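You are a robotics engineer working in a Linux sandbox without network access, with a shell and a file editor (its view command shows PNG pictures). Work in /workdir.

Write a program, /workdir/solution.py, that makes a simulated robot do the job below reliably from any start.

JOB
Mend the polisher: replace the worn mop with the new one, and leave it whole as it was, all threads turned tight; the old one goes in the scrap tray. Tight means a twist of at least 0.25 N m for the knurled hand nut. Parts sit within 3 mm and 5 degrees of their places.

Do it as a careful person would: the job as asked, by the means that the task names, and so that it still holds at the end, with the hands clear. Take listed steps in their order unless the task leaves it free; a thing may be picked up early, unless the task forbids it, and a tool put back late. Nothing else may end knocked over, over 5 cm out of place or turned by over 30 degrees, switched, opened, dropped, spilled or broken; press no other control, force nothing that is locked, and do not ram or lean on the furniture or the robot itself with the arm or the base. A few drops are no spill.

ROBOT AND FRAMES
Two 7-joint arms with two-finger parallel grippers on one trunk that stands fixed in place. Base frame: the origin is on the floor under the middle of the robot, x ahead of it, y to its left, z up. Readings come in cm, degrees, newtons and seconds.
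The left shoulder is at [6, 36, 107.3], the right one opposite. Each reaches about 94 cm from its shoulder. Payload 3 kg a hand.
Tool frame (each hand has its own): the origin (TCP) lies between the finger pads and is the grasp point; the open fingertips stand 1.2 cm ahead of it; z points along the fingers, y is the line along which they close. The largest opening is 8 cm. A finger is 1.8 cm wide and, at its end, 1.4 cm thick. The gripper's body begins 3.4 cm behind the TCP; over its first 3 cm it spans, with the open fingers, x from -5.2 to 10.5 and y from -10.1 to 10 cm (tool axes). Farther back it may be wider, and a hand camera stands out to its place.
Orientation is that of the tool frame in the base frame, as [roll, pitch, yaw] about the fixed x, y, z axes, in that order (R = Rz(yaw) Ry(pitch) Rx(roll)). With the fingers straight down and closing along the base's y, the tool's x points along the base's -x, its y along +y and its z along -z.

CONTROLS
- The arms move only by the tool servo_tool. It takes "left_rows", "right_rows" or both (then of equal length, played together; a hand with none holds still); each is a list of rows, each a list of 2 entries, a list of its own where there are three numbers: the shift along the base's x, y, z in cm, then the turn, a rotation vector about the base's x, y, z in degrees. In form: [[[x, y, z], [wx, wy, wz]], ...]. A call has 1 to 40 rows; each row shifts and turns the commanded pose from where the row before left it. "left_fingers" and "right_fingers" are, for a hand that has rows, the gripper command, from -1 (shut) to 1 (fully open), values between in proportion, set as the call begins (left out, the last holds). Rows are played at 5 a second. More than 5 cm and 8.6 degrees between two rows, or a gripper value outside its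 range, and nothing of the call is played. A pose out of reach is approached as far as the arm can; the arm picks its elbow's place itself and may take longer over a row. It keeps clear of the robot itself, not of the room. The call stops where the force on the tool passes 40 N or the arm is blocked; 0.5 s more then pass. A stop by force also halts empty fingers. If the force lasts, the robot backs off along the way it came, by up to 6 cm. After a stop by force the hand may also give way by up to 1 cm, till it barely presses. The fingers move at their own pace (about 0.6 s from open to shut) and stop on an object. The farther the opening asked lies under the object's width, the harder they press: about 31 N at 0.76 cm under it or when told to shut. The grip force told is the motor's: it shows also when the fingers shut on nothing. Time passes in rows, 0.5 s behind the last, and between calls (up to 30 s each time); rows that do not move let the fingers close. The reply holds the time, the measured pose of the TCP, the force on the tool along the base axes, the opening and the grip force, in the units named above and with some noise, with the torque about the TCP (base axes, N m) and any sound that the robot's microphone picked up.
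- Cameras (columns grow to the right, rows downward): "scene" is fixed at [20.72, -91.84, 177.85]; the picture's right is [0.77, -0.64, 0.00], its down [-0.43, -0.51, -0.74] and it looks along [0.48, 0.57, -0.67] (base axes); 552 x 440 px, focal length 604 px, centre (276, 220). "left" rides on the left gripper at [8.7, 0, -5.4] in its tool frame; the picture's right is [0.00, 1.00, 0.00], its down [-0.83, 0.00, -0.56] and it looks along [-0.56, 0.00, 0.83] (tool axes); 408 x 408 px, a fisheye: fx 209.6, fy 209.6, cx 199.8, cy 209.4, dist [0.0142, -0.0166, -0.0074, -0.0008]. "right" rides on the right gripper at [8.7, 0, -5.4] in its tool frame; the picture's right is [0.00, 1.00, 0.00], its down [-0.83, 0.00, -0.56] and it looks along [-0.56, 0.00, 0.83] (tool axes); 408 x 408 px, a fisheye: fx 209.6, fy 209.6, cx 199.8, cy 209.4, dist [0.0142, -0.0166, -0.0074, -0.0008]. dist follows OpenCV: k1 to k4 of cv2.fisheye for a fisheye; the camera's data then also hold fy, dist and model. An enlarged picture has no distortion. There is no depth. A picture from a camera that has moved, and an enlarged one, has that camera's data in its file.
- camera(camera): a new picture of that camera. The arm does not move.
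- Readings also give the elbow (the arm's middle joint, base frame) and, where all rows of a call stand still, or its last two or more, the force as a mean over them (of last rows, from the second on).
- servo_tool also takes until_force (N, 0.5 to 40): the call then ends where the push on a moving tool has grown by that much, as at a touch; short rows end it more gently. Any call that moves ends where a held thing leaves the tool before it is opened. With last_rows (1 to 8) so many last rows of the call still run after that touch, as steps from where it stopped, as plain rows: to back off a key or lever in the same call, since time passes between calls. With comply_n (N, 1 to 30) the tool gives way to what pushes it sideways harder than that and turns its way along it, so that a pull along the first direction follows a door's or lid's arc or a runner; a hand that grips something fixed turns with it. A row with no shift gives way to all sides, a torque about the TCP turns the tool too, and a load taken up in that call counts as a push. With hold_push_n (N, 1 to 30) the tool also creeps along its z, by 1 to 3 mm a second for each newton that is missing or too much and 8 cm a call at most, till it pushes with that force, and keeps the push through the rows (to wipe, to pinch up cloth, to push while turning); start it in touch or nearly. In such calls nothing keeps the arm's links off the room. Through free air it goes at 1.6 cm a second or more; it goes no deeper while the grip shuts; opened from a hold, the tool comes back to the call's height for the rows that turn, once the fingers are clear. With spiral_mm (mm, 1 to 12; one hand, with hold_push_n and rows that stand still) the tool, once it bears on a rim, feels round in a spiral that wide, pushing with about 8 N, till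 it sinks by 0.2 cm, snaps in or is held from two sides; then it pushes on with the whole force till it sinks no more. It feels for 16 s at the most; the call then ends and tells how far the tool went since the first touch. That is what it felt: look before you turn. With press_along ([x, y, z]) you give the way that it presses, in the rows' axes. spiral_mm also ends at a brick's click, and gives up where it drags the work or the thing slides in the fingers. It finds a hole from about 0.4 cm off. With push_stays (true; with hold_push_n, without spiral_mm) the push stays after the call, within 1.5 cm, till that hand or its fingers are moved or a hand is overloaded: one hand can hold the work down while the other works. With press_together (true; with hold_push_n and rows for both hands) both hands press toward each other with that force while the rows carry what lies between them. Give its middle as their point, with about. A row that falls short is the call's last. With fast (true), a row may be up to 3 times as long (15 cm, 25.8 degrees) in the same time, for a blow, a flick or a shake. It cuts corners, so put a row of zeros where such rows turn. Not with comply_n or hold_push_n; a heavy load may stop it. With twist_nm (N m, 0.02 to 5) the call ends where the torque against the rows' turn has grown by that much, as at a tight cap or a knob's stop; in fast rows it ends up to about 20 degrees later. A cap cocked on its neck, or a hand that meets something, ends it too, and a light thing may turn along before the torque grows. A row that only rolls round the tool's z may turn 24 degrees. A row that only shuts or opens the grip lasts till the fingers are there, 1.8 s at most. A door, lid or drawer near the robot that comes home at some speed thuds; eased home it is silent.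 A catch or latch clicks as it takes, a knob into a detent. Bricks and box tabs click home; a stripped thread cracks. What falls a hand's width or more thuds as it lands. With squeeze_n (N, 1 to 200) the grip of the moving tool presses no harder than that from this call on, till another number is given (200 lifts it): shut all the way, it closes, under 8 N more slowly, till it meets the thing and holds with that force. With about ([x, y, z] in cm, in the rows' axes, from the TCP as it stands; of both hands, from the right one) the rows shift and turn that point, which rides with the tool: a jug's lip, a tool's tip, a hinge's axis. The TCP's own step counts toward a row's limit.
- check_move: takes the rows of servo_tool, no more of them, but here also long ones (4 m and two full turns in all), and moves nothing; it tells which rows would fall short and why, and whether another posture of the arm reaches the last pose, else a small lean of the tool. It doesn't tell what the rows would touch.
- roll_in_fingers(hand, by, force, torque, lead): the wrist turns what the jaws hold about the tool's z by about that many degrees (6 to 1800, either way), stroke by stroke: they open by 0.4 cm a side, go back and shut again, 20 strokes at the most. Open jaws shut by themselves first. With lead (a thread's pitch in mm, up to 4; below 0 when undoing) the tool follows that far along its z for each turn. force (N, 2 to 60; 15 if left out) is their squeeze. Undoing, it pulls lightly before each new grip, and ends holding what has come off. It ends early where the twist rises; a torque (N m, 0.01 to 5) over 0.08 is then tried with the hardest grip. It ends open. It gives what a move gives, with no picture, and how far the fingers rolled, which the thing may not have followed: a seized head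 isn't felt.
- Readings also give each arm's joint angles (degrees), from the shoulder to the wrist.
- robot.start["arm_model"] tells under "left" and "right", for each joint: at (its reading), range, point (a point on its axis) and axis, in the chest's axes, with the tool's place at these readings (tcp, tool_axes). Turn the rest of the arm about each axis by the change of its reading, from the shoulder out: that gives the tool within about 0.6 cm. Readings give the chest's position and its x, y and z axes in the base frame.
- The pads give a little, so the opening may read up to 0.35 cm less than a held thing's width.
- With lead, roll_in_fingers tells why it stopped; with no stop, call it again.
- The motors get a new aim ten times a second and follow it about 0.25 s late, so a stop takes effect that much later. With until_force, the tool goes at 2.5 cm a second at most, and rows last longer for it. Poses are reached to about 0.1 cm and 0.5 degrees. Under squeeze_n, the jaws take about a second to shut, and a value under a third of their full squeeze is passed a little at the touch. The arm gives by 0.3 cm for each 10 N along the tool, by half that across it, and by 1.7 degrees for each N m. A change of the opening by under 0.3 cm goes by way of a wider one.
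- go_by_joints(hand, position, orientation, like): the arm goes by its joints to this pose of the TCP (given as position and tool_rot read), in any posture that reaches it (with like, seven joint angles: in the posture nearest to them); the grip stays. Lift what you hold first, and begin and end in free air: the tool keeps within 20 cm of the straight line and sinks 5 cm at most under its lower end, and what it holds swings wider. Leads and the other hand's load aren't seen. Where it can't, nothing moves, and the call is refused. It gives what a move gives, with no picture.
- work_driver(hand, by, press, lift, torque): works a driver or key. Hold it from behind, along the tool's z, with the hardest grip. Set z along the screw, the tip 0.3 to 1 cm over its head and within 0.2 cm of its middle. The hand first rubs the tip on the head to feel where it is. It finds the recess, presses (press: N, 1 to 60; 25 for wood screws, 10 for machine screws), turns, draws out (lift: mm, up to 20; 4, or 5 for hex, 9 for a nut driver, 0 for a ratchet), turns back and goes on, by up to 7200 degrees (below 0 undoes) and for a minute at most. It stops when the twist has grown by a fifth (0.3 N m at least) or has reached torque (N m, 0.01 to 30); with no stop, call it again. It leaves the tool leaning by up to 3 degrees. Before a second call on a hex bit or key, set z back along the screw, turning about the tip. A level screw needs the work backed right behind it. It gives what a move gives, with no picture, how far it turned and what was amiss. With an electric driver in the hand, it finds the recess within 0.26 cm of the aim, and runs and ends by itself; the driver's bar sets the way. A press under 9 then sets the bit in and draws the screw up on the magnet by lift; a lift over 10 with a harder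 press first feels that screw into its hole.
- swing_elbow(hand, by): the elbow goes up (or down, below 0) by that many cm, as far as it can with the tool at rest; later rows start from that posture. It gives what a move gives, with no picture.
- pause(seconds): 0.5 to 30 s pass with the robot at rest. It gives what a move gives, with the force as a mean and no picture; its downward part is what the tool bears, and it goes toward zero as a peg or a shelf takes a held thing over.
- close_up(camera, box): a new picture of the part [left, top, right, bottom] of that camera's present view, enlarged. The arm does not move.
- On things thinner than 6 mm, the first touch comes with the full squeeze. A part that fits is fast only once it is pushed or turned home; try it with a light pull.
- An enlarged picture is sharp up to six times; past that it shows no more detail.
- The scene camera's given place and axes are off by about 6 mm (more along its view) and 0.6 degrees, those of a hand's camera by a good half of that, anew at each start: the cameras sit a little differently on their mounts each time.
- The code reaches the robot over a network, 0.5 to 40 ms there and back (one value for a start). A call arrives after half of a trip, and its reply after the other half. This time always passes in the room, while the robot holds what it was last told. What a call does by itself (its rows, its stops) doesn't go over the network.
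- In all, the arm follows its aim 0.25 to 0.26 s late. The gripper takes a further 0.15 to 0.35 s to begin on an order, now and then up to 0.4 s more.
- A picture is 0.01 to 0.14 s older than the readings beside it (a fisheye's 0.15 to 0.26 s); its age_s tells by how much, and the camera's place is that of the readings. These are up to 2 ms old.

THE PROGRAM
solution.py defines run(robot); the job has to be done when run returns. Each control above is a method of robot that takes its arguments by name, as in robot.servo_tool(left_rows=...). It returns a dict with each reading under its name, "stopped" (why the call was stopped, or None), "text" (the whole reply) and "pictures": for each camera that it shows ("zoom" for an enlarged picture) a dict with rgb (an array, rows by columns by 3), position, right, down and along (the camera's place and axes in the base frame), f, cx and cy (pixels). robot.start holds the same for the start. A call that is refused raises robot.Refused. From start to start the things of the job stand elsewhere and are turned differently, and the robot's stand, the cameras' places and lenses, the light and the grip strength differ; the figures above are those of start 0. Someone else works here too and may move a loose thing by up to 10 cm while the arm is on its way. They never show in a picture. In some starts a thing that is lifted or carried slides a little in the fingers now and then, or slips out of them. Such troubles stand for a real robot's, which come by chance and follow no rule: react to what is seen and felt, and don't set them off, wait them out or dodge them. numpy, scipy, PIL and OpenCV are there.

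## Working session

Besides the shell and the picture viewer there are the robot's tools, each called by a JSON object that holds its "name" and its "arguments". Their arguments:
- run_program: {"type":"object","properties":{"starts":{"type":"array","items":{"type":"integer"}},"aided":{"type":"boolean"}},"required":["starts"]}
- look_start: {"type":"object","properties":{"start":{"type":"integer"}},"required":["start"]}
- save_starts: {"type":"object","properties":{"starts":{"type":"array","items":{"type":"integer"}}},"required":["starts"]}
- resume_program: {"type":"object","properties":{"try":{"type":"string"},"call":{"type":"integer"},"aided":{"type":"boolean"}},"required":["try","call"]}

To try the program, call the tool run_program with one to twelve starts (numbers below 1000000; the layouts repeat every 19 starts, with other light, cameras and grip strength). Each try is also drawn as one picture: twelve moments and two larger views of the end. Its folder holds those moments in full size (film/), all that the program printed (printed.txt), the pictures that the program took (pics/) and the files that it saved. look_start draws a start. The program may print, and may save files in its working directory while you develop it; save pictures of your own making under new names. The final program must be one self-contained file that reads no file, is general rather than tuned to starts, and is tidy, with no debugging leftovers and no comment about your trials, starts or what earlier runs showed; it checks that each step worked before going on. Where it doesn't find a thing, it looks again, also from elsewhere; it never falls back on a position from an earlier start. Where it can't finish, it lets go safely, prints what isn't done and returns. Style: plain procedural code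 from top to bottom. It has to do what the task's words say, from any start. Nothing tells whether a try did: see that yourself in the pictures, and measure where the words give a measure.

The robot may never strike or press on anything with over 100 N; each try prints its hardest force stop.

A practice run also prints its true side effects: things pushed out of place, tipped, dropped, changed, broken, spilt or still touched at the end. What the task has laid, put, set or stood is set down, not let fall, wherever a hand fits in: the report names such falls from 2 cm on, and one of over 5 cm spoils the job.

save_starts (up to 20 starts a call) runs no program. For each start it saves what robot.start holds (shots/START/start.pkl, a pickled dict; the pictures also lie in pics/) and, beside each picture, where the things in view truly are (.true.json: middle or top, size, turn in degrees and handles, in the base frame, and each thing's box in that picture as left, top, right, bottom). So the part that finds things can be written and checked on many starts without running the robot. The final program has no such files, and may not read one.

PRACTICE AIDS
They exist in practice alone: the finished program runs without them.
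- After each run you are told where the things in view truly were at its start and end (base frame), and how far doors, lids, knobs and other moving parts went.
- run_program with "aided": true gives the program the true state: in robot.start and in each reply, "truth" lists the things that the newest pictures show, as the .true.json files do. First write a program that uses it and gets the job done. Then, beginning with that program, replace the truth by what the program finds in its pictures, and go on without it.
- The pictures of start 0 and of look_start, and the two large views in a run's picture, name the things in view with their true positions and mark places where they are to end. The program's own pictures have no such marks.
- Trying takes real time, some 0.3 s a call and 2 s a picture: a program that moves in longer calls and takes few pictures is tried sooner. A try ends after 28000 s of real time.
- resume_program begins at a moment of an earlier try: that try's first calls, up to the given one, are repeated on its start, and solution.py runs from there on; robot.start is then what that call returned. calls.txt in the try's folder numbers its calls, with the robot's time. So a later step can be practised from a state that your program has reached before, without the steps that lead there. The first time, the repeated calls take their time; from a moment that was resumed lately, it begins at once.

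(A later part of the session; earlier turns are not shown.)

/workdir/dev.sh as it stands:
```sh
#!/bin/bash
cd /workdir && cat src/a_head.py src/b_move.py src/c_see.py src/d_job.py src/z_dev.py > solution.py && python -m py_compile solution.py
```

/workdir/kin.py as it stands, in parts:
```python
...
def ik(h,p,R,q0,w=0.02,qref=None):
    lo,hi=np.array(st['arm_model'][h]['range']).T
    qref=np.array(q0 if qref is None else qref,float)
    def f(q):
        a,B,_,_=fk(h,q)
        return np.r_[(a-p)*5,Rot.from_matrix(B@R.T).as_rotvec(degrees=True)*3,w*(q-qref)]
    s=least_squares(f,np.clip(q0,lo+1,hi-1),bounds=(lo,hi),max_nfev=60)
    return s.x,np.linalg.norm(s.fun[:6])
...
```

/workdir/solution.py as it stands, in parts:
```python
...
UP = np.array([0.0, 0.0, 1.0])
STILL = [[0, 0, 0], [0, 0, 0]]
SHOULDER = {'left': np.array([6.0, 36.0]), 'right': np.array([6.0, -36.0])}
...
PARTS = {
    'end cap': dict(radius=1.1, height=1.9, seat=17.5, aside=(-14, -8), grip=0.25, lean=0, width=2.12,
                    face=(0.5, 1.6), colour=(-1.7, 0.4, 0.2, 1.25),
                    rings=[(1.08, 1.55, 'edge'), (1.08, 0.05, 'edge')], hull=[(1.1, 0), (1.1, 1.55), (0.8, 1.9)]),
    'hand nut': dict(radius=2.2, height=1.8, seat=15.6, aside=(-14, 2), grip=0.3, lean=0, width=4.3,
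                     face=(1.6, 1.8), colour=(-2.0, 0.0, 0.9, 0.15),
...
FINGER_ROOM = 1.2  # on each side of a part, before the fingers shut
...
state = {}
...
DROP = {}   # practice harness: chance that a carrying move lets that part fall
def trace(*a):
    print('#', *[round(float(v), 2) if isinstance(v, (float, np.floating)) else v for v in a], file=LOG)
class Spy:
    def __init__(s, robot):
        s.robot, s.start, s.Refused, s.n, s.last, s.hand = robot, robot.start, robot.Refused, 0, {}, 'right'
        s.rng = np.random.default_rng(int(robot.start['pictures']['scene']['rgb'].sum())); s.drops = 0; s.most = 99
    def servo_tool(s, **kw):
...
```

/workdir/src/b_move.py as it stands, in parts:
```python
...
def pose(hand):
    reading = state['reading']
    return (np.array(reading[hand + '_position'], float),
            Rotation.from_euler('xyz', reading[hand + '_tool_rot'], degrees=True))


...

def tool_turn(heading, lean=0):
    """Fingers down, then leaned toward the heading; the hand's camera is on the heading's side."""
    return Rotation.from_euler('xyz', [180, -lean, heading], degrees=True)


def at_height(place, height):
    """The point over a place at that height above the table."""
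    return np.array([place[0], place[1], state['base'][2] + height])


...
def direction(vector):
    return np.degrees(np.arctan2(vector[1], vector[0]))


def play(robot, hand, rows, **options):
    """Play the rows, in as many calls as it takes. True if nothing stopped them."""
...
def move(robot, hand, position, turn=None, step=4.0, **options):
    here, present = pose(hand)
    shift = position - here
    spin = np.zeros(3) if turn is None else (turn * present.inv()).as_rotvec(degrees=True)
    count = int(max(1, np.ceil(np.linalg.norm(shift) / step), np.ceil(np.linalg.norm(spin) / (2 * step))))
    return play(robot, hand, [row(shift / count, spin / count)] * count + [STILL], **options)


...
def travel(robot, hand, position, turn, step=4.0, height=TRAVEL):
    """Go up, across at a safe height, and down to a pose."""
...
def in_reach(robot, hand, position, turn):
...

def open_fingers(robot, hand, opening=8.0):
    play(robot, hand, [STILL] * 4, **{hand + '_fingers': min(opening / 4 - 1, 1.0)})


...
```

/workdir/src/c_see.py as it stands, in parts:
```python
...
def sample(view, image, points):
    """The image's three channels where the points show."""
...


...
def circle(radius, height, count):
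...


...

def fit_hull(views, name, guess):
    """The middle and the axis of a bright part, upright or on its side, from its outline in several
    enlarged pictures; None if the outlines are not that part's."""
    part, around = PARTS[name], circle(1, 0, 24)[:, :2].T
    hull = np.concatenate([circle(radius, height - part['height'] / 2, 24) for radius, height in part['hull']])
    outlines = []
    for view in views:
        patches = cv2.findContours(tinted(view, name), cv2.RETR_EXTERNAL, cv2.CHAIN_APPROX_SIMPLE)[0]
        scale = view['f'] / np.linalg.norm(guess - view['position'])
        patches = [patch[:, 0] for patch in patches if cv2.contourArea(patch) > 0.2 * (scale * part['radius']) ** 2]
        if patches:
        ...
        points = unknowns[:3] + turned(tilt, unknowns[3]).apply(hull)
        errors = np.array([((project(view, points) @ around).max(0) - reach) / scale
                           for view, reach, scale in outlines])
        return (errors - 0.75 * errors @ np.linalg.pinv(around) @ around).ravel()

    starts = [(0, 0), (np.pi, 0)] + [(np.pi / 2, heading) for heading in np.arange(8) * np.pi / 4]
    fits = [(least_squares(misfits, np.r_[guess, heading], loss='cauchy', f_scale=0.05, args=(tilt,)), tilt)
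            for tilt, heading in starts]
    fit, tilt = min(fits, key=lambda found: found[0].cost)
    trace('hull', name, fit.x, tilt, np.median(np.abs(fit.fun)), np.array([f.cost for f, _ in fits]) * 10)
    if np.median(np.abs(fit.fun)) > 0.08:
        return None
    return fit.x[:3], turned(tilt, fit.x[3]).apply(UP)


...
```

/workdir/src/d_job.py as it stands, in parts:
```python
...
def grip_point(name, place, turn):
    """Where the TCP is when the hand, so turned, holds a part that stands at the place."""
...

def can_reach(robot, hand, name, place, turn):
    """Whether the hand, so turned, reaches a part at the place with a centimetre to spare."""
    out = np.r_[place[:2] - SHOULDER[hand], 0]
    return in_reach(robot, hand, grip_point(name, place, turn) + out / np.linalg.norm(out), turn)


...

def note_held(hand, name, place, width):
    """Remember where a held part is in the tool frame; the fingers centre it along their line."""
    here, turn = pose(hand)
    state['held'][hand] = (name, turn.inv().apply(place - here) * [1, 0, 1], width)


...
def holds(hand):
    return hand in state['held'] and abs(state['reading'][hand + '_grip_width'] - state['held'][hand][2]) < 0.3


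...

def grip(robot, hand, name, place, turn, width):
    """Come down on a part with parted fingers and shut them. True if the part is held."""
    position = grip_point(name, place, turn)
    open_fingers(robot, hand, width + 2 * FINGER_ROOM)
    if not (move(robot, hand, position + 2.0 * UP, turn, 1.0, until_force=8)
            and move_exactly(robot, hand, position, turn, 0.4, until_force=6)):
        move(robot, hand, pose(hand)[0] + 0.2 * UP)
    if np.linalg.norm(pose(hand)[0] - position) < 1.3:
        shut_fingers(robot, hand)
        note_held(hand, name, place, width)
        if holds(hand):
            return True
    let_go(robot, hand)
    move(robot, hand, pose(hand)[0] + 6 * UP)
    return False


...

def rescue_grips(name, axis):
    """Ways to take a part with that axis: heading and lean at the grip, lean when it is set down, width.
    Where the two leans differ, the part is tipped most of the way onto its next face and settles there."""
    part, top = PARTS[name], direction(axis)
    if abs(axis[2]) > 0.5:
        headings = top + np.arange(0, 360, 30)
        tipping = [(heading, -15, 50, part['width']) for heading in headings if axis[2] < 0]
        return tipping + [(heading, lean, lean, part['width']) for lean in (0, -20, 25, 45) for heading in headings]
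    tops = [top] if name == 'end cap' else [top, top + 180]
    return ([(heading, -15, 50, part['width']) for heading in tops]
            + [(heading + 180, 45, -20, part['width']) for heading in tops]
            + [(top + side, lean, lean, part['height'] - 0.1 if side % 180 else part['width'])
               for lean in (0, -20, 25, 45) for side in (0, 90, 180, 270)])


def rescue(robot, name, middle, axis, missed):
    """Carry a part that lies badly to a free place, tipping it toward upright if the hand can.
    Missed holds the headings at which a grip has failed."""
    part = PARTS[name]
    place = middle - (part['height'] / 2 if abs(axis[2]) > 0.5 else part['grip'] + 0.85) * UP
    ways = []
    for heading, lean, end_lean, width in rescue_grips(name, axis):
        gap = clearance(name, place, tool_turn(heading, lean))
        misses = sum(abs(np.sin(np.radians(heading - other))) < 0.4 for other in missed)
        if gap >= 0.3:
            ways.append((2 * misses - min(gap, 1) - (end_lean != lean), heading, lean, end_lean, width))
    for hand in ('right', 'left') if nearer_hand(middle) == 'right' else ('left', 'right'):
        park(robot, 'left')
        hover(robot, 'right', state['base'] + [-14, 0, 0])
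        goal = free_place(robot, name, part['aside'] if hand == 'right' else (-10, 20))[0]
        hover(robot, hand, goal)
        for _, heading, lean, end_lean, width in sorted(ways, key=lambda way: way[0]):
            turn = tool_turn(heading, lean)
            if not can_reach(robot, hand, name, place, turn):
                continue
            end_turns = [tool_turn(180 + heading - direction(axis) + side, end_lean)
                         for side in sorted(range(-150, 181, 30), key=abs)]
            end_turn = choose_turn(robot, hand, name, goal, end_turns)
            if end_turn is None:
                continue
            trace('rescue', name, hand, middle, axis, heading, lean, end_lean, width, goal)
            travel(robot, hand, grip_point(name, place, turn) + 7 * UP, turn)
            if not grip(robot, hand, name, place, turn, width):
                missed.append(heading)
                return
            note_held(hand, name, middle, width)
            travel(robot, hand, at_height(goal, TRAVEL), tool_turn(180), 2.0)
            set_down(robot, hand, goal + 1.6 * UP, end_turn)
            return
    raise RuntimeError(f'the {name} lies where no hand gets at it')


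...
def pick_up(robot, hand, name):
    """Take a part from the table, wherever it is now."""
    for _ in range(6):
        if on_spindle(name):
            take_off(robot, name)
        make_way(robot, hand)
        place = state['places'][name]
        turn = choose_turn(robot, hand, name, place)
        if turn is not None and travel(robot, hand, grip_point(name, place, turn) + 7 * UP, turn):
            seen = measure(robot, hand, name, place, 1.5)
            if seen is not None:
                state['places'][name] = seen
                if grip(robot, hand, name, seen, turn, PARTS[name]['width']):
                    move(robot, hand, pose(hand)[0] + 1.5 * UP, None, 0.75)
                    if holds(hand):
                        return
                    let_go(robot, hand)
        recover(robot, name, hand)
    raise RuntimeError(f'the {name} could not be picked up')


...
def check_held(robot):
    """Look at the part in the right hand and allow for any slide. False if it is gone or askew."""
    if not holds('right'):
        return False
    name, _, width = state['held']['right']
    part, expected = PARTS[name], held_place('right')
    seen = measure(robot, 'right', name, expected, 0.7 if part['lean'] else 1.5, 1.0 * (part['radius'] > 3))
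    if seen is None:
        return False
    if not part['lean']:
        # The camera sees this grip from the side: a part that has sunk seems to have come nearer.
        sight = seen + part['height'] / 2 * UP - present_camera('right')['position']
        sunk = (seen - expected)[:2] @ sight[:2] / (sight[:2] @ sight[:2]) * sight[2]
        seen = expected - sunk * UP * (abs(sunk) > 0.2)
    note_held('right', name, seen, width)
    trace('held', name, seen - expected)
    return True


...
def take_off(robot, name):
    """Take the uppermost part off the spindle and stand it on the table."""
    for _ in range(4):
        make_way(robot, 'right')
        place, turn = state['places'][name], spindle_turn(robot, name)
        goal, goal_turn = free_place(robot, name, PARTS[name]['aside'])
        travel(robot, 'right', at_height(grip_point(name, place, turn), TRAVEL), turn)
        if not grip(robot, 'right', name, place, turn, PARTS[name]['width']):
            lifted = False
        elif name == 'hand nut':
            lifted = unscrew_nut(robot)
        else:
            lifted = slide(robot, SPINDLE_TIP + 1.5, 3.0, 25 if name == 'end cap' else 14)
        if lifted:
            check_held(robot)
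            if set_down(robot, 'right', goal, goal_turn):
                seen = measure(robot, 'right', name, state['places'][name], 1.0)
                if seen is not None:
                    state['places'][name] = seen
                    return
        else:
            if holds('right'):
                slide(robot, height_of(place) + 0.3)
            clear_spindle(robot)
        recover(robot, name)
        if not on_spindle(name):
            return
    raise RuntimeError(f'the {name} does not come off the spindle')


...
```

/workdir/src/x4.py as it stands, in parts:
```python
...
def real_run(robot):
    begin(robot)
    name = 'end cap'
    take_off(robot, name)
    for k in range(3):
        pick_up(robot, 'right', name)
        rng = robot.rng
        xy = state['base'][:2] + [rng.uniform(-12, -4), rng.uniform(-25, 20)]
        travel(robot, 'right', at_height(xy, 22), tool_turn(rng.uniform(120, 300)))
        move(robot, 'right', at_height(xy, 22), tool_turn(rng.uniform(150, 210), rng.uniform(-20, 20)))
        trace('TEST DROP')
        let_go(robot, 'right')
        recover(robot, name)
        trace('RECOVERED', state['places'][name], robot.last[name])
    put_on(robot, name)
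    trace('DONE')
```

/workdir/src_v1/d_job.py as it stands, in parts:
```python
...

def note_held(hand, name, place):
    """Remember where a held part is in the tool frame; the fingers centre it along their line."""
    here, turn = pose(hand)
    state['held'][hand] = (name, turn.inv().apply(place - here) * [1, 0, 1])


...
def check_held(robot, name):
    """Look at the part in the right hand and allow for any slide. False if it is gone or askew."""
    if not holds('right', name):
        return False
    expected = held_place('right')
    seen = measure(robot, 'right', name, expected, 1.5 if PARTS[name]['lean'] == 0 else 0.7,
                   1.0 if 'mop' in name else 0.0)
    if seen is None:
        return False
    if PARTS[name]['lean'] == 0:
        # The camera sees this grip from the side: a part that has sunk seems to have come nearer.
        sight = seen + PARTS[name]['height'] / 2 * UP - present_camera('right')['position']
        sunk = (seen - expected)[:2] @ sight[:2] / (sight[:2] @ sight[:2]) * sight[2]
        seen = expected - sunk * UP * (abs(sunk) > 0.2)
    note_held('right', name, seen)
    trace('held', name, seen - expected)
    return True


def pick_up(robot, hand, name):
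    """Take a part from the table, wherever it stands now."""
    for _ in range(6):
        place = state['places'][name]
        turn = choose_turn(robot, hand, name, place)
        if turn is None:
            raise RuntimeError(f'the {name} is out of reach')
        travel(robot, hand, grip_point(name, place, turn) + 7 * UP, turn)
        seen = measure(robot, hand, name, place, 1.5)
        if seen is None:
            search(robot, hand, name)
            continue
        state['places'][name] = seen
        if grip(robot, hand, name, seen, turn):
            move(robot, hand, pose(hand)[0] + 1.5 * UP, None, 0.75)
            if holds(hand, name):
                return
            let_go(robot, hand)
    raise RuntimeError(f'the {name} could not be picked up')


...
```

```bash
cd /workdir && cat > /tmp/k1.py <<'EOF'
import sys; sys.path.insert(0,'/workdir')
from kin import *
from multiprocessing import Pool
def tt(h,l): return Rot.from_euler('xyz',[180,-l,h],degrees=True)
def far(a):
    side,lean=a
    q=np.array([4.,10,0,100,0,70,4]); p0=np.array([66,-36,100.]); R0=tt(180,0); R1=tt(side,lean)
    w=(R1*R0.inv()).as_rotvec()
    for s in np.linspace(0,1,12): q,e=ik('right',p0+s*np.array([4,0,-24.3]),(Rot.from_rotvec(w*s)*R0).as_matrix(),q)
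    if e>0.5: return 0
    for d in range(65,105):
        q,e=ik('right',np.array([6+d,-36,75.7]),R1.as_matrix(),q)
        if e>0.5: return d-1
if __name__=='__main__':
    sides=list(range(0,360,20))
    print('    ',*['%3d'%s for s in sides])
    with Pool(8) as P:
        for lean in (-25,-15,0,25,40,50): print('%4d'%lean,*['%3d'%v for v in P.map(far,[(s,lean) for s in sides])])
EOF
OMP_NUM_THREADS=1 python /tmp/k1.py; nproc
```

```text
       0  20  40  60  80 100 120 140 160 180 200 220 240 260 280 300 320 340
 -25   0   0  68  74  77  80  83  85  86  86  86  85  83  80  77  75  72  71
 -15   0   0  71  77  78  80  82  83  84  84  84  83  82  80  78  77  75  74
   0   0   0  77  79  79  79  79  79  80  80  80  80  80  80  80  80  79  79
  25  66  80  85  83  80  77  75  72  71  70  71  72  75  77  80  83  85  86
  40  78  87  86  84  80  75  71  67  65  64  65  67  71  75  80  84  87  88
  50  85  88  87  84  79  74  68  64   0   0   0  64  68  74  79  84  87  88
2
```

```bash
cd /workdir && python - <<'EOF'
s=open('src/c_see.py').read()
s=s.replace('''    fit, tilt = min(fits, key=lambda found: found[0].cost)
    trace(''','''    fit, tilt = min(fits[:1] + fits[2:], key=lambda found: found[0].cost)
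    if tilt == 0 and name == 'end cap' and shows_bore(views, fits[1][0].x[:3] + part['height'] / 2 * UP):
        fit, tilt = fits[1]
    trace(''')
s=s.replace('''def fit_hull(views, name, guess):
    """The middle and the axis of a bright part, upright or on its side, from its outline in several
    enlarged pictures; None if the outlines are not that part's."""''','''def shows_bore(views, top):
    """Whether the middle of the cap's upper face is dark, as it is when the cap stands on its head."""
    return np.median([sample(view, view['log'], top + circle(0.33, 0, 16)).mean()
                      - sample(view, view['log'], top + circle(0.8, 0, 16)).mean() for view in views]) < -0.3


def fit_hull(views, name, guess):
    """The middle and the axis (toward its top) of a bright part that stands or lies, from its outline
    in several enlarged pictures; None if the outlines are not that part's."""''')
open('src/c_see.py','w').write(s)

s=open('src/d_job.py').read()
s=s.replace('''def can_reach(robot, hand, name, place, turn):
    """Whether the hand, so turned, reaches a part at the place with a centimetre to spare."""
    out = np.r_[place[:2] - SHOULDER[hand], 0]
    return in_reach(robot, hand, grip_point(name, place, turn) + out / np.linalg.norm(out), turn)
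''','''def can_reach(robot, hand, name, place, turn, spare=1.0):
    """Whether the hand, so turned, reaches a part at the place with some length to spare."""
    out = np.r_[place[:2] - SHOULDER[hand], 0]
    return in_reach(robot, hand, grip_point(name, place, turn) + spare * out / np.linalg.norm(out), turn)
''')
s=s.replace('''def note_held(hand, name, place, width):
    """Remember where a held part is in the tool frame; the fingers centre it along their line."""
    here, turn = pose(hand)
    state['held'][hand] = (name, turn.inv().apply(place - here) * [1, 0, 1], width)
''','''def note_held(hand, name, place):
    """Remember a held part, where it is in the tool frame (the fingers centre it) and how wide."""
    here, turn = pose(hand)
    state['held'][hand] = (name, turn.inv().apply(place - here) * [1, 0, 1], opening(hand))
''')
s=s.replace("abs(state['reading'][hand + '_grip_width'] - state['held'][hand][2]) < 0.3","abs(opening(hand) - state['held'][hand][2]) < 0.4")
s=s.replace('''def grip(robot, hand, name, place, turn, width):
    """Come down on a part with parted fingers and shut them. True if the part is held."""
    position = grip_point(name, place, turn)
    open_fingers(robot, hand, width + 2 * FINGER_ROOM)''','''def grip(robot, hand, name, place, turn, squarely=True):
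    """Come down on a part with parted fingers and shut them. True if the part is held, squarely or at all."""
    position, width = grip_point(name, place, turn), PARTS[name]['width']
    open_fingers(robot, hand, width + 2 * FINGER_ROOM)''')
s=s.replace('''        note_held(hand, name, place, width)
        if holds(hand):
            return True
''','''        if abs(opening(hand) - width) < 0.3 or (not squarely and 1.0 < opening(hand) < width + 1.2):
            note_held(hand, name, place)
            return True
''')
a=s.index('def rescue_grips'); b=s.index('def rescue(')
s=s[:a]+'''def rescue_grips(name, axis):
    """Ways to take a part with that axis: heading and lean at the grip, and lean when it is set down.
    Where the two leans differ, the part is tipped most of the way onto its next face and settles there."""
    headings = direction(axis) + np.array([0, 90, 180, 270, 30, 60, 120, 150, 210, 240, 300, 330])
    ways = [(heading, lean, lean) for heading in headings for lean in (0, -20, 25, 45)]
    if axis[2] < -0.5:
        ways += [(heading, -15, 50) for heading in headings]
    elif axis[2] < 0.5:
        for top in headings[:1] if name == 'end cap' else headings[:3:2]:
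            ways += [(top, -15, 50), (top + 180, 45, -20)]
    return ways


'''+s[b:]
s=s.replace("for heading, lean, end_lean, width in rescue_grips(name, axis):","for heading, lean, end_lean in rescue_grips(name, axis):")
s=s.replace("heading, lean, end_lean, width))","heading, lean, end_lean))")
s=s.replace("for _, heading, lean, end_lean, width in sorted","for _, heading, lean, end_lean in sorted")
s=s.replace("if not can_reach(robot, hand, name, place, turn):\n                continue","if not can_reach(robot, hand, name, place, turn, 0.2):\n                continue")
s=s.replace("heading, lean, end_lean, width, goal)","heading, lean, end_lean, goal)")
s=s.replace("if not grip(robot, hand, name, place, turn, width):","if not grip(robot, hand, name, place, turn, squarely=False):")
s=s.replace("note_held(hand, name, middle, width)","note_held(hand, name, middle)")
s=s.replace("grip(robot, hand, name, seen, turn, PARTS[name]['width'])","grip(robot, hand, name, seen, turn)")
s=s.replace("grip(robot, 'right', name, place, turn, PARTS[name]['width'])","grip(robot, 'right', name, place, turn)")
s=s.replace("name, _, width = state['held']['right']","name = state['held']['right'][0]")
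s=s.replace("note_held('right', name, seen, width)","note_held('right', name, seen)")
open('src/d_job.py','w').write(s)
s=open('src/b_move.py').read()
s=s.replace('''def tool_turn(''','''def opening(hand):
    return state['reading'][hand + '_grip_width']


def tool_turn(''',1)
s=s.replace('''def open_fingers(robot, hand, opening=8.0):
    play(robot, hand, [STILL] * 4, **{hand + '_fingers': min(opening / 4 - 1, 1.0)})''','''def open_fingers(robot, hand, width=8.0):
    play(robot, hand, [STILL] * 4, **{hand + '_fingers': min(width / 4 - 1, 1.0)})''')
open('src/b_move.py','w').write(s)
s=open('src/x4.py').read()
s=s.replace("rng.uniform(-12, -4), rng.uniform(-25, 20)]","rng.uniform(-12, -2), rng.choice([-1, 1]) * rng.uniform(10, 30)]")
s=s.replace("""        travel(robot, 'right', at_height(xy, 22), tool_turn(rng.uniform(120, 300)))
        move(robot, 'right', at_height(xy, 22), tool_turn(rng.uniform(150, 210), rng.uniform(-20, 20)))
""","""        if k == 1: xy = np.array([rng.uniform(62, 66), rng.uniform(12, 16)])
        travel(robot, 'right', at_height(xy, 22), tool_turn(180))
        move(robot, 'right', at_height(xy, 8), tool_turn(rng.uniform(30, 90), rng.uniform(40, 60)) if abs(xy[1] - state['base'][1]) > 24 and k != 1 else tool_turn(180, -20))
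""")
open('src/x4.py','w').write(s)
EOF
./dev.sh && cat >> solution.py <<'EOF'

DROP.update({'end cap': 0.25, 'spacer': 0.4, 'hand nut': 0.2, 'clamp flange': 0.2, 'cotton mop': 0.15, 'worn mop': 0.15, 'new mop': 0.2})
EOF
sed -i 's/s.most = 99/s.most = 3/' solution.py; grep -c DROP solution.py
```

```text
4
```

{"name": "run_program", "arguments": {"starts": [0,1,2,3,4,5,6,7,8,9,16,24], "aided": true}}

```text
start 0: the program ran to its end; ended at 588 s after 289 calls; force stops 0; side effects: ph spacer on the floor; picture: runs/023_start0/film.png
truly, at the start (base frame, cm): new mop middle [78.3, -36.8, 75.6], turned 16.0 degrees; cotton mop middle [78.5, -19.0, 86.8], turned -90.0 degrees; clamp flange middle [78.5, -19.0, 89.0], turned -90.0 degrees; knurled hand nut middle [78.5, -19.0, 90.5], turned -90.0 degrees; end cap middle [78.5, -19.0, 92.4], turned -90.0 degrees; worn mop middle [78.5, -19.0, 81.6], turned -90.0 degrees; scrap tray top [84.5, 23.0, 74.4], turned -90.0 degrees
truly, at the end (base frame, cm): new mop middle [78.3, -36.8, 75.6], turned 16.0 degrees; spacer middle [30.0, -6.3, 1.0], turned 31.0 degrees; cotton mop middle [68.7, -51.2, 75.6], turned -117.0 degrees; clamp flange middle [62.5, -37.0, 74.6], turned -90.0 degrees; knurled hand nut middle [64.5, -16.9, 74.9], turned -91.0 degrees; end cap middle [64.6, -27.0, 74.9], turned -90.0 degrees; worn mop middle [78.5, -19.0, 81.6], turned -90.0 degrees; scrap tray top [84.5, 23.0, 74.4], turned -90.0 degrees
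Stopped: the spacer was not found. Not done: take off the spacer, take off the worn mop, lay the worn mop in the tray, put on the new mop, put on the spacer, put on the cotton mop, put on the clamp flange, put on the hand nut, put on the end cap.

start 1: the program ran to its end; ended at 1223 s after 579 calls; force stops 0; side effects: none; picture: runs/023_start1/film.png
truly, at the start (base frame, cm): new mop middle [91.4, -34.7, 75.6], turned -147.0 degrees; cotton mop middle [78.5, -19.0, 86.8], turned -90.0 degrees; clamp flange middle [78.5, -19.0, 89.0], turned -90.0 degrees; knurled hand nut middle [78.5, -19.0, 90.5], turned -90.0 degrees; end cap middle [78.5, -19.0, 92.4], turned -90.0 degrees; worn mop middle [78.5, -19.0, 81.6], turned -90.0 degrees; scrap tray top [84.5, 23.0, 74.4], turned -90.0 degrees
truly, at the end (base frame, cm): clamp flange middle [78.5, -19.0, 79.4], turned -91.0 degrees; new mop middle [78.5, -19.0, 81.6], turned -124.0 degrees; spacer middle [78.5, -19.0, 84.2], turned -96.0 degrees; cotton mop middle [78.6, -19.0, 86.8], turned -91.0 degrees; clamp flange middle [78.5, -18.9, 89.0], turned -91.0 degrees; knurled hand nut middle [78.5, -19.0, 90.5], turned -131.0 degrees; end cap middle [78.5, -19.0, 92.4], turned -118.0 degrees; worn mop middle [85.0, 22.6, 76.0], turned -67.0 degrees; scrap tray top [84.5, 23.0, 74.4], turned -90.0 degrees
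The polisher is mended.

start 2: the program ran to its end; ended at 122 s after 106 calls; force stops 0; side effects: none; picture: runs/023_start2/film.png
truly, at the start (base frame, cm): new mop middle [83.0, -34.0, 75.6], turned 14.0 degrees; cotton mop middle [78.5, -19.0, 86.8], turned -90.0 degrees; clamp flange middle [78.5, -19.0, 89.0], turned -90.0 degrees; knurled hand nut middle [78.5, -19.0, 90.5], turned -90.0 degrees; end cap middle [78.5, -19.0, 92.4], turned -90.0 degrees; worn mop middle [78.5, -19.0, 81.6], turned -90.0 degrees; scrap tray top [84.5, 23.0, 74.4], turned -90.0 degrees
truly, at the end (base frame, cm): new mop middle [83.0, -34.0, 75.6], turned 14.0 degrees; cotton mop middle [78.5, -19.0, 86.8], turned -90.0 degrees; clamp flange middle [78.5, -19.0, 89.0], turned -90.0 degrees; knurled hand nut middle [78.5, -19.0, 90.5], turned -90.0 degrees; end cap middle [74.9, -21.4, 88.1], turned -89.0 degrees; worn mop middle [78.5, -19.0, 81.6], turned -90.0 degrees; scrap tray top [84.5, 23.0, 74.4], turned -90.0 degrees
Stopped: the end cap lies where no hand gets at it. Not done: take off the end cap, take off the hand nut, take off the clamp flange, take off the cotton mop, take off the spacer, take off the worn mop, lay the worn mop in the tray, put on the new mop, put on the spacer, put on the cotton mop, put on the clamp flange, put on the hand nut, put on the end cap.

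start 3: the program ran to its end; ended at 180 s after 509 calls; force stops 0; side effects: none; picture: runs/023_start3/film.png
truly, at the start (base frame, cm): new mop middle [84.5, -40.7, 75.6], turned 43.0 degrees; cotton mop middle [78.5, -19.0, 86.8], turned -90.0 degrees; clamp flange middle [78.5, -19.0, 89.0], turned -90.0 degrees; knurled hand nut middle [78.5, -19.0, 90.5], turned -90.0 degrees; end cap middle [78.5, -19.0, 92.4], turned -90.0 degrees; worn mop middle [78.5, -19.0, 81.6], turned -90.0 degrees; scrap tray top [84.5, 23.0, 74.4], turned -90.0 degrees
truly, at the end (base frame, cm): new mop middle [84.5, -40.7, 75.6], turned 43.0 degrees; cotton mop middle [78.5, -19.0, 86.8], turned -90.0 degrees; clamp flange middle [78.5, -19.0, 89.0], turned -90.0 degrees; knurled hand nut middle [78.5, -19.0, 90.5], turned -90.0 degrees; end cap middle [67.6, -27.2, 75.1], turned -98.0 degrees; worn mop middle [78.5, -19.0, 81.6], turned -90.0 degrees; scrap tray top [84.5, 23.0, 74.4], turned -90.0 degrees
Stopped: there is no room for the end cap. Not done: take off the end cap, take off the hand nut, take off the clamp flange, take off the cotton mop, take off the spacer, take off the worn mop, lay the worn mop in the tray, put on the new mop, put on the spacer, put on the cotton mop, put on the clamp flange, put on the hand nut, put on the end cap.

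start 4: the program ran to its end; ended at 442 s after 217 calls; force stops 0; side effects: ph nut on the floor; picture: runs/023_start4/film.png
truly, at the start (base frame, cm): new mop middle [79.4, -37.0, 75.6], turned 48.0 degrees; cotton mop middle [78.5, -14.0, 86.8], turned -90.0 degrees; clamp flange middle [78.5, -14.0, 89.0], turned -90.0 degrees; knurled hand nut middle [78.5, -14.0, 90.5], turned -90.0 degrees; end cap middle [78.5, -14.0, 92.4], turned -90.0 degrees; worn mop middle [78.5, -14.0, 81.6], turned -90.0 degrees; scrap tray top [84.5, 28.0, 74.4], turned -90.0 degrees
truly, at the end (base frame, cm): new mop middle [79.4, -37.0, 75.6], turned 48.0 degrees; spacer middle [78.5, -14.0, 84.2], turned -90.0 degrees; cotton mop middle [78.5, -14.0, 86.8], turned -90.0 degrees; clamp flange middle [78.5, -14.0, 89.0], turned -90.0 degrees; knurled hand nut middle [93.6, -28.6, 0.9], turned 155.0 degrees; end cap middle [64.5, -22.2, 74.9], turned -90.0 degrees; worn mop middle [78.5, -14.0, 81.6], turned -90.0 degrees; scrap tray top [84.5, 28.0, 74.4], turned -90.0 degrees
Stopped: the hand nut was not found. Not done: take off the hand nut, take off the clamp flange, take off the cotton mop, take off the spacer, take off the worn mop, lay the worn mop in the tray, put on the new mop, put on the spacer, put on the cotton mop, put on the clamp flange, put on the hand nut, put on the end cap.

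start 5: the program ran to its end; ended at 1275 s after 663 calls; force stops 0; side effects: none; picture: runs/023_start5/film.png
truly, at the start (base frame, cm): new mop middle [79.5, -35.8, 75.6], turned -87.0 degrees; cotton mop middle [78.5, -14.0, 86.8], turned -90.0 degrees; clamp flange middle [78.5, -14.0, 89.0], turned -90.0 degrees; knurled hand nut middle [78.5, -14.0, 90.5], turned -90.0 degrees; end cap middle [78.5, -14.0, 92.4], turned -90.0 degrees; worn mop middle [78.5, -14.0, 81.6], turned -90.0 degrees; scrap tray top [84.5, 28.0, 74.4], turned -90.0 degrees
truly, at the end (base frame, cm): clamp flange middle [78.5, -14.0, 79.4], turned -90.0 degrees; new mop middle [78.5, -14.0, 81.6], turned -85.0 degrees; spacer middle [78.5, -14.0, 84.2], turned -140.0 degrees; cotton mop middle [78.5, -14.0, 86.8], turned -90.0 degrees; clamp flange middle [78.5, -14.1, 89.0], turned -89.0 degrees; knurled hand nut middle [78.5, -14.0, 90.5], turned -124.0 degrees; end cap middle [78.5, -14.0, 92.4], turned -117.0 degrees; worn mop middle [84.8, 27.7, 76.0], turned -72.0 degrees; scrap tray top [84.5, 28.0, 74.4], turned -90.0 degrees
The polisher is mended.

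start 6: the program ran to its end; ended at 1295 s after 669 calls; force stops 0; side effects: none; picture: runs/023_start6/film.png
truly, at the start (base frame, cm): new mop middle [84.0, -43.5, 75.6], turned -153.0 degrees; cotton mop middle [78.5, -19.0, 86.8], turned -90.0 degrees; clamp flange middle [78.5, -19.0, 89.0], turned -90.0 degrees; knurled hand nut middle [78.5, -19.0, 90.5], turned -90.0 degrees; end cap middle [78.5, -19.0, 92.4], turned -90.0 degrees; worn mop middle [78.5, -19.0, 81.6], turned -90.0 degrees; scrap tray top [84.5, 23.0, 74.4], turned -90.0 degrees
truly, at the end (base frame, cm): clamp flange middle [78.4, -19.0, 79.4], turned -91.0 degrees; new mop middle [78.5, -19.0, 81.6], turned -134.0 degrees; spacer middle [78.5, -18.9, 84.2], turned -123.0 degrees; cotton mop middle [78.4, -19.0, 86.8], turned -92.0 degrees; clamp flange middle [78.5, -19.0, 89.0], turned -115.0 degrees; knurled hand nut middle [78.5, -19.0, 90.5], turned -126.0 degrees; end cap middle [78.5, -19.0, 92.4], turned -89.0 degrees; worn mop middle [84.6, 22.5, 76.0], turned -67.0 degrees; scrap tray top [84.5, 23.0, 74.4], turned -90.0 degrees
The polisher is mended.

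start 7: the program ran to its end; ended at 1240 s after 645 calls; force stops 0; side effects: none; picture: runs/023_start7/film.png
truly, at the start (base frame, cm): new mop middle [81.4, -31.8, 75.6], turned -49.0 degrees; cotton mop middle [78.5, -14.0, 86.8], turned -90.0 degrees; clamp flange middle [78.5, -14.0, 89.0], turned -90.0 degrees; knurled hand nut middle [78.5, -14.0, 90.5], turned -90.0 degrees; end cap middle [78.5, -14.0, 92.4], turned -90.0 degrees; worn mop middle [78.5, -14.0, 81.6], turned -90.0 degrees; scrap tray top [84.5, 28.0, 74.4], turned -90.0 degrees
truly, at the end (base frame, cm): clamp flange middle [78.5, -14.0, 79.4], turned -90.0 degrees; new mop middle [78.5, -14.0, 81.6], turned -45.0 degrees; spacer middle [78.5, -14.0, 84.2], turned -163.0 degrees; cotton mop middle [78.5, -14.0, 86.8], turned -90.0 degrees; clamp flange middle [78.5, -13.9, 89.0], turned -90.0 degrees; knurled hand nut middle [78.5, -14.0, 90.5], turned -126.0 degrees; end cap middle [78.5, -14.0, 92.4], turned -89.0 degrees; worn mop middle [84.8, 27.6, 76.0], turned -77.0 degrees; scrap tray top [84.5, 28.0, 74.4], turned -90.0 degrees
The polisher is mended.

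start 8: the program ran to its end; ended at 1346 s after 717 calls; force stops 0; side effects: none; picture: runs/023_start8/film.png
truly, at the start (base frame, cm): new mop middle [81.4, -37.2, 75.6], turned -83.0 degrees; cotton mop middle [78.5, -19.0, 86.8], turned -90.0 degrees; clamp flange middle [78.5, -19.0, 89.0], turned -90.0 degrees; knurled hand nut middle [78.5, -19.0, 90.5], turned -90.0 degrees; end cap middle [78.5, -19.0, 92.4], turned -90.0 degrees; worn mop middle [78.5, -19.0, 81.6], turned -90.0 degrees; scrap tray top [84.5, 23.0, 74.4], turned -90.0 degrees
truly, at the end (base frame, cm): clamp flange middle [78.5, -19.0, 79.4], turned -90.0 degrees; new mop middle [78.5, -19.0, 81.6], turned -71.0 degrees; spacer middle [78.5, -19.0, 84.2], turned -58.0 degrees; cotton mop middle [78.5, -19.0, 86.8], turned 107.0 degrees; clamp flange middle [78.5, -18.9, 89.0], turned -90.0 degrees; knurled hand nut middle [78.5, -19.0, 90.5], turned -127.0 degrees; end cap middle [78.5, -19.0, 92.4], turned -93.0 degrees; worn mop middle [84.5, 22.7, 76.0], turned -66.0 degrees; scrap tray top [84.5, 23.0, 74.4], turned -90.0 degrees
The polisher is mended.

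start 9: the program ran to its end; ended at 1355 s after 743 calls; force stops 0; side effects: none; picture: runs/023_start9/film.png
truly, at the start (base frame, cm): new mop middle [89.5, -33.8, 75.6], turned -14.0 degrees; cotton mop middle [78.5, -19.0, 86.8], turned -90.0 degrees; clamp flange middle [78.5, -19.0, 89.0], turned -90.0 degrees; knurled hand nut middle [78.5, -19.0, 90.5], turned -90.0 degrees; end cap middle [78.5, -19.0, 92.4], turned -90.0 degrees; worn mop middle [78.5, -19.0, 81.6], turned -90.0 degrees; scrap tray top [84.5, 23.0, 74.4], turned -90.0 degrees
truly, at the end (base frame, cm): clamp flange middle [78.6, -19.0, 79.4], turned -90.0 degrees; new mop middle [78.5, -19.0, 81.6], turned -2.0 degrees; spacer middle [78.5, -19.0, 84.2], turned -92.0 degrees; cotton mop middle [78.4, -19.0, 86.8], turned -91.0 degrees; clamp flange middle [78.6, -19.0, 89.0], turned -90.0 degrees; knurled hand nut middle [78.5, -19.0, 90.5], turned -131.0 degrees; end cap middle [78.5, -19.0, 92.4], turned -28.0 degrees; worn mop middle [84.7, 23.0, 76.0], turned -67.0 degrees; scrap tray top [84.5, 23.0, 74.4], turned -90.0 degrees
The polisher is mended.

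start 16: the program ran to its end; ended at 1377 s after 721 calls; force stops 0; side effects: none; picture: runs/023_start16/film.png
truly, at the start (base frame, cm): new mop middle [82.1, -34.6, 75.6], turned -44.0 degrees; cotton mop middle [78.5, -19.0, 86.8], turned -90.0 degrees; clamp flange middle [78.5, -19.0, 89.0], turned -90.0 degrees; knurled hand nut middle [78.5, -19.0, 90.5], turned -90.0 degrees; end cap middle [78.5, -19.0, 92.4], turned -90.0 degrees; worn mop middle [78.5, -19.0, 81.6], turned -90.0 degrees; scrap tray top [84.5, 23.0, 74.4], turned -90.0 degrees
truly, at the end (base frame, cm): clamp flange middle [78.5, -19.0, 79.4], turned -90.0 degrees; new mop middle [78.5, -19.0, 81.6], turned -42.0 degrees; spacer middle [78.5, -19.1, 84.2], turned -32.0 degrees; cotton mop middle [78.5, -19.0, 86.8], turned -91.0 degrees; clamp flange middle [78.5, -19.0, 89.0], turned -95.0 degrees; knurled hand nut middle [78.5, -19.0, 90.5], turned -141.0 degrees; end cap middle [78.5, -19.0, 92.4], turned -91.0 degrees; worn mop middle [84.8, 22.9, 76.0], turned -67.0 degrees; scrap tray top [84.5, 23.0, 74.4], turned -90.0 degrees
The polisher is mended.

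start 24: the program ran to its end; ended at 1357 s after 759 calls; force stops 0; side effects: none; picture: runs/023_start24/film.png
truly, at the start (base frame, cm): new mop middle [79.5, -35.8, 75.6], turned -87.0 degrees; cotton mop middle [78.5, -14.0, 86.8], turned -90.0 degrees; clamp flange middle [78.5, -14.0, 89.0], turned -90.0 degrees; knurled hand nut middle [78.5, -14.0, 90.5], turned -90.0 degrees; end cap middle [78.5, -14.0, 92.4], turned -90.0 degrees; worn mop middle [78.5, -14.0, 81.6], turned -90.0 degrees; scrap tray top [84.5, 28.0, 74.4], turned -90.0 degrees
truly, at the end (base frame, cm): clamp flange middle [78.5, -14.0, 79.4], turned -90.0 degrees; new mop middle [78.5, -14.0, 81.6], turned -82.0 degrees; spacer middle [78.6, -14.0, 84.2], turned -90.0 degrees; cotton mop middle [78.5, -13.9, 86.8], turned -90.0 degrees; clamp flange middle [78.6, -14.0, 89.0], turned -90.0 degrees; knurled hand nut middle [78.5, -14.0, 90.5], turned -161.0 degrees; end cap middle [78.5, -14.0, 92.4], turned -89.0 degrees; worn mop middle [84.6, 27.6, 76.0], turned -81.0 degrees; scrap tray top [84.5, 28.0, 74.4], turned -90.0 degrees
The polisher is mended.
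```

```bash
cd /workdir; cat > rv.sh <<'EOF'
#!/bin/bash
# recovery events
for d in "$@"; do echo "== $d"; grep -E "$PAT"'!! moved|# (TEST|RECOV|DONE|hull|rescue)|left the|blocked|passed|crack' $d/log.txt | sed -E 's/\{[^}]*\}//; s/\[[^]]*\] F/F/; s/ +/ /g; s/\[ /[/g; s/array//g; s/(moved [a-z ]*)\[[^]]*\] ->/\1/; s/(# hull.*) \[[^]]*\]$/\1/; s/ F .*stopped in row [0-9]+ \([a-z]+ hand\)//; s/ yaw.*//; s/; the com.*//' | awk '/!! moved/{k=$3 $4; if(k==pk){held=$0; next}; if(held)print held; held=$0; pk=k; next} {if(held)print held; held=""; pk=""; print} END{if(held)print held}' | cut -c1-130; done
EOF
./rv.sh runs/023_*
```

```text
== runs/023_start0
# TEST DROP spacer
 !! moved spacer  [58.3 -31.2 76.7] tilt 79
 !! moved spacer  [30. -6.3 1. ] tilt 0
== runs/023_start1
# TEST DROP end cap
 !! moved end cap  [68.4 -24.5 74.9] tilt 0
# hull end cap [68.53 -24.44 75.07 -0.02] 0 0.02
# TEST DROP spacer
 !! moved spacer  [80.1 -45. 75. ] tilt 0
# hull spacer [80.27 -44.92 74.76 -0.13] 0 0.03
# TEST DROP worn mop
 !! moved worn mop  [72.6 2.9 75.6] tilt 0
== runs/023_start16
# TEST DROP cotton mop
 !! moved cotton mop  [69.9 -46.6 75.6] tilt 0
# TEST DROP spacer
 !! moved spacer  [81. -54.9 75. ] tilt 0
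# hull spacer [81.18 -55.09 74.64 0.13] 0 0.03
# TEST DROP spacer
 !! moved spacer  [80.7 -53.9 75. ] tilt 0
# hull spacer [80.89 -54.05 74.67 0.12] 0 0.03
 !! moved spacer  [80.6 -54.5 75. ] tilt 0
# hull spacer [80.83 -54.65 74.64 0.13] 0 0.03
530 r 957.8 [64.46, -37.33, 89.8]: the held thing left the tool
 !! moved clamp flange  [64.6 -37.3 74.6] tilt 0
== runs/023_start2
# TEST DROP end cap
 !! moved end cap  [74.9 -21.4 88.1] tilt 0
# hull end cap [75. -21.51 88.33 0.01] 0 0.03
== runs/023_start24
# TEST DROP hand nut
 !! moved knurled hand nut  [68.1 -12.9 74.9] tilt 0
# hull hand nut [68.04 -12.69 74.34 0.08] 0 0.06
# TEST DROP cotton mop
 !! moved cotton mop  [66.7 -45.5 75.6] tilt 0
# TEST DROP worn mop
 !! moved worn mop  [73.9 0.3 75.6] tilt 0
# rescue worn mop right [73.88 0.39 75.66] [0. 0. 1.] 90.0 25 25 [70.53 16.11 74.02]
== runs/023_start3
# TEST DROP end cap
 !! moved end cap  [68.6 -25.9 75.1] tilt 90
# hull end cap [68.86 -25.96 75.17 -0.03] 1.57 0.02
# rescue end cap right [68.86 -25.96 75.17] [1. -0.03 0. ] 28.53 45 45 [64.68 -27.03 74.05]
 !! moved end cap  [68.8 -26.1 75.1] tilt 90
# TEST DROP end cap
 !! moved end cap  [67.6 -27.2 75.1] tilt 90
# hull end cap [67.99 -27.09 74.66 6.14] 1.57 0.01
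== runs/023_start4
# TEST DROP hand nut
 !! moved knurled hand nut  [93.6 -28.6 0.9] tilt 180
== runs/023_start5
# TEST DROP end cap
 !! moved end cap  [68.9 -21. 75. ] tilt 0
# hull end cap [68.81 -21.11 75.03 -0.06] 0 0.03
# TEST DROP clamp flange
 !! moved clamp flange  [64.8 -32. 74.6] tilt 0
# TEST DROP spacer
 !! moved spacer  [82.7 -50.3 75. ] tilt 0
# hull spacer [82.77 -50.45 74.74 -0.13] 0 0.02
 !! moved worn mop  [67.5 14.3 75.6] tilt 0
 !! moved clamp flange  [64.8 -32.3 74.6] tilt 0
== runs/023_start6
# TEST DROP clamp flange
 !! moved clamp flange  [70.2 -28.3 74.6] tilt 0
# TEST DROP spacer
 !! moved spacer  [79.8 -31.3 75. ] tilt 0
# hull spacer [79.71 -31.16 74.74 0.13] 0 0.02
# TEST DROP worn mop
 !! moved worn mop  [75.7 8.5 75.6] tilt 0
== runs/023_start7
# TEST DROP end cap
 !! moved end cap  [66.3 -20.8 74.9] tilt 0
# hull end cap [66.09 -20.66 75.08 -0. ] 0 0.03
# TEST DROP cotton mop
 !! moved cotton mop  [68.4 -45.9 75.6] tilt 0
# TEST DROP spacer
 !! moved spacer  [86. -39. 75.9] tilt 166
 !! moved spacer  [87.3 -40.7 75. ] tilt 180
# hull spacer [87.34 -40.61 74.71 0.13] 0 0.02
== runs/023_start8
# TEST DROP end cap
 !! moved end cap  [65.1 -27.4 74.9] tilt 0
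# hull end cap [65.21 -27.2 75.01 -0.26] 0 0.03
# TEST DROP cotton mop
 !! moved cotton mop  [73.8 -31.4 76.6] tilt 12
# rescue cotton mop right [73.8 -31.27 76.63] [0. 0. 1.] 90.0 25 25 [66.57 -52.86 74.01]
 !! moved cotton mop  [73.9 -31.2 76.9] tilt 17
 !! moved new mop  [81.7 -37.6 75.6] tilt 0
 !! moved cotton mop  [66.3 -52.9 75.6] tilt 0
# TEST DROP spacer
 !! moved spacer  [89.9 -54.2 75. ] tilt 180
# hull spacer [90.28 -54.12 74.57 0.13] 0 0.02
== runs/023_start9
# TEST DROP end cap
 !! moved end cap  [70.2 -24.3 74.9] tilt 0
# hull end cap [70.41 -24.28 75.06 -0.04] 0 0.03
# rescue end cap right [70.41 -24.28 75.06] [0. 0. 1.] 0.0 45 45 [64.7 -27.01 74.02]
# hull end cap [64.79 -27.27 75.03 -0.13] 0 0.03
 !! moved cotton mop  [69. -53.3 75.6] tilt 0
 !! moved end cap  [59.4 -25.5 74.9] tilt 0
# hull end cap [59.67 -25.44 75.01 -0.11] 0 0.03
```

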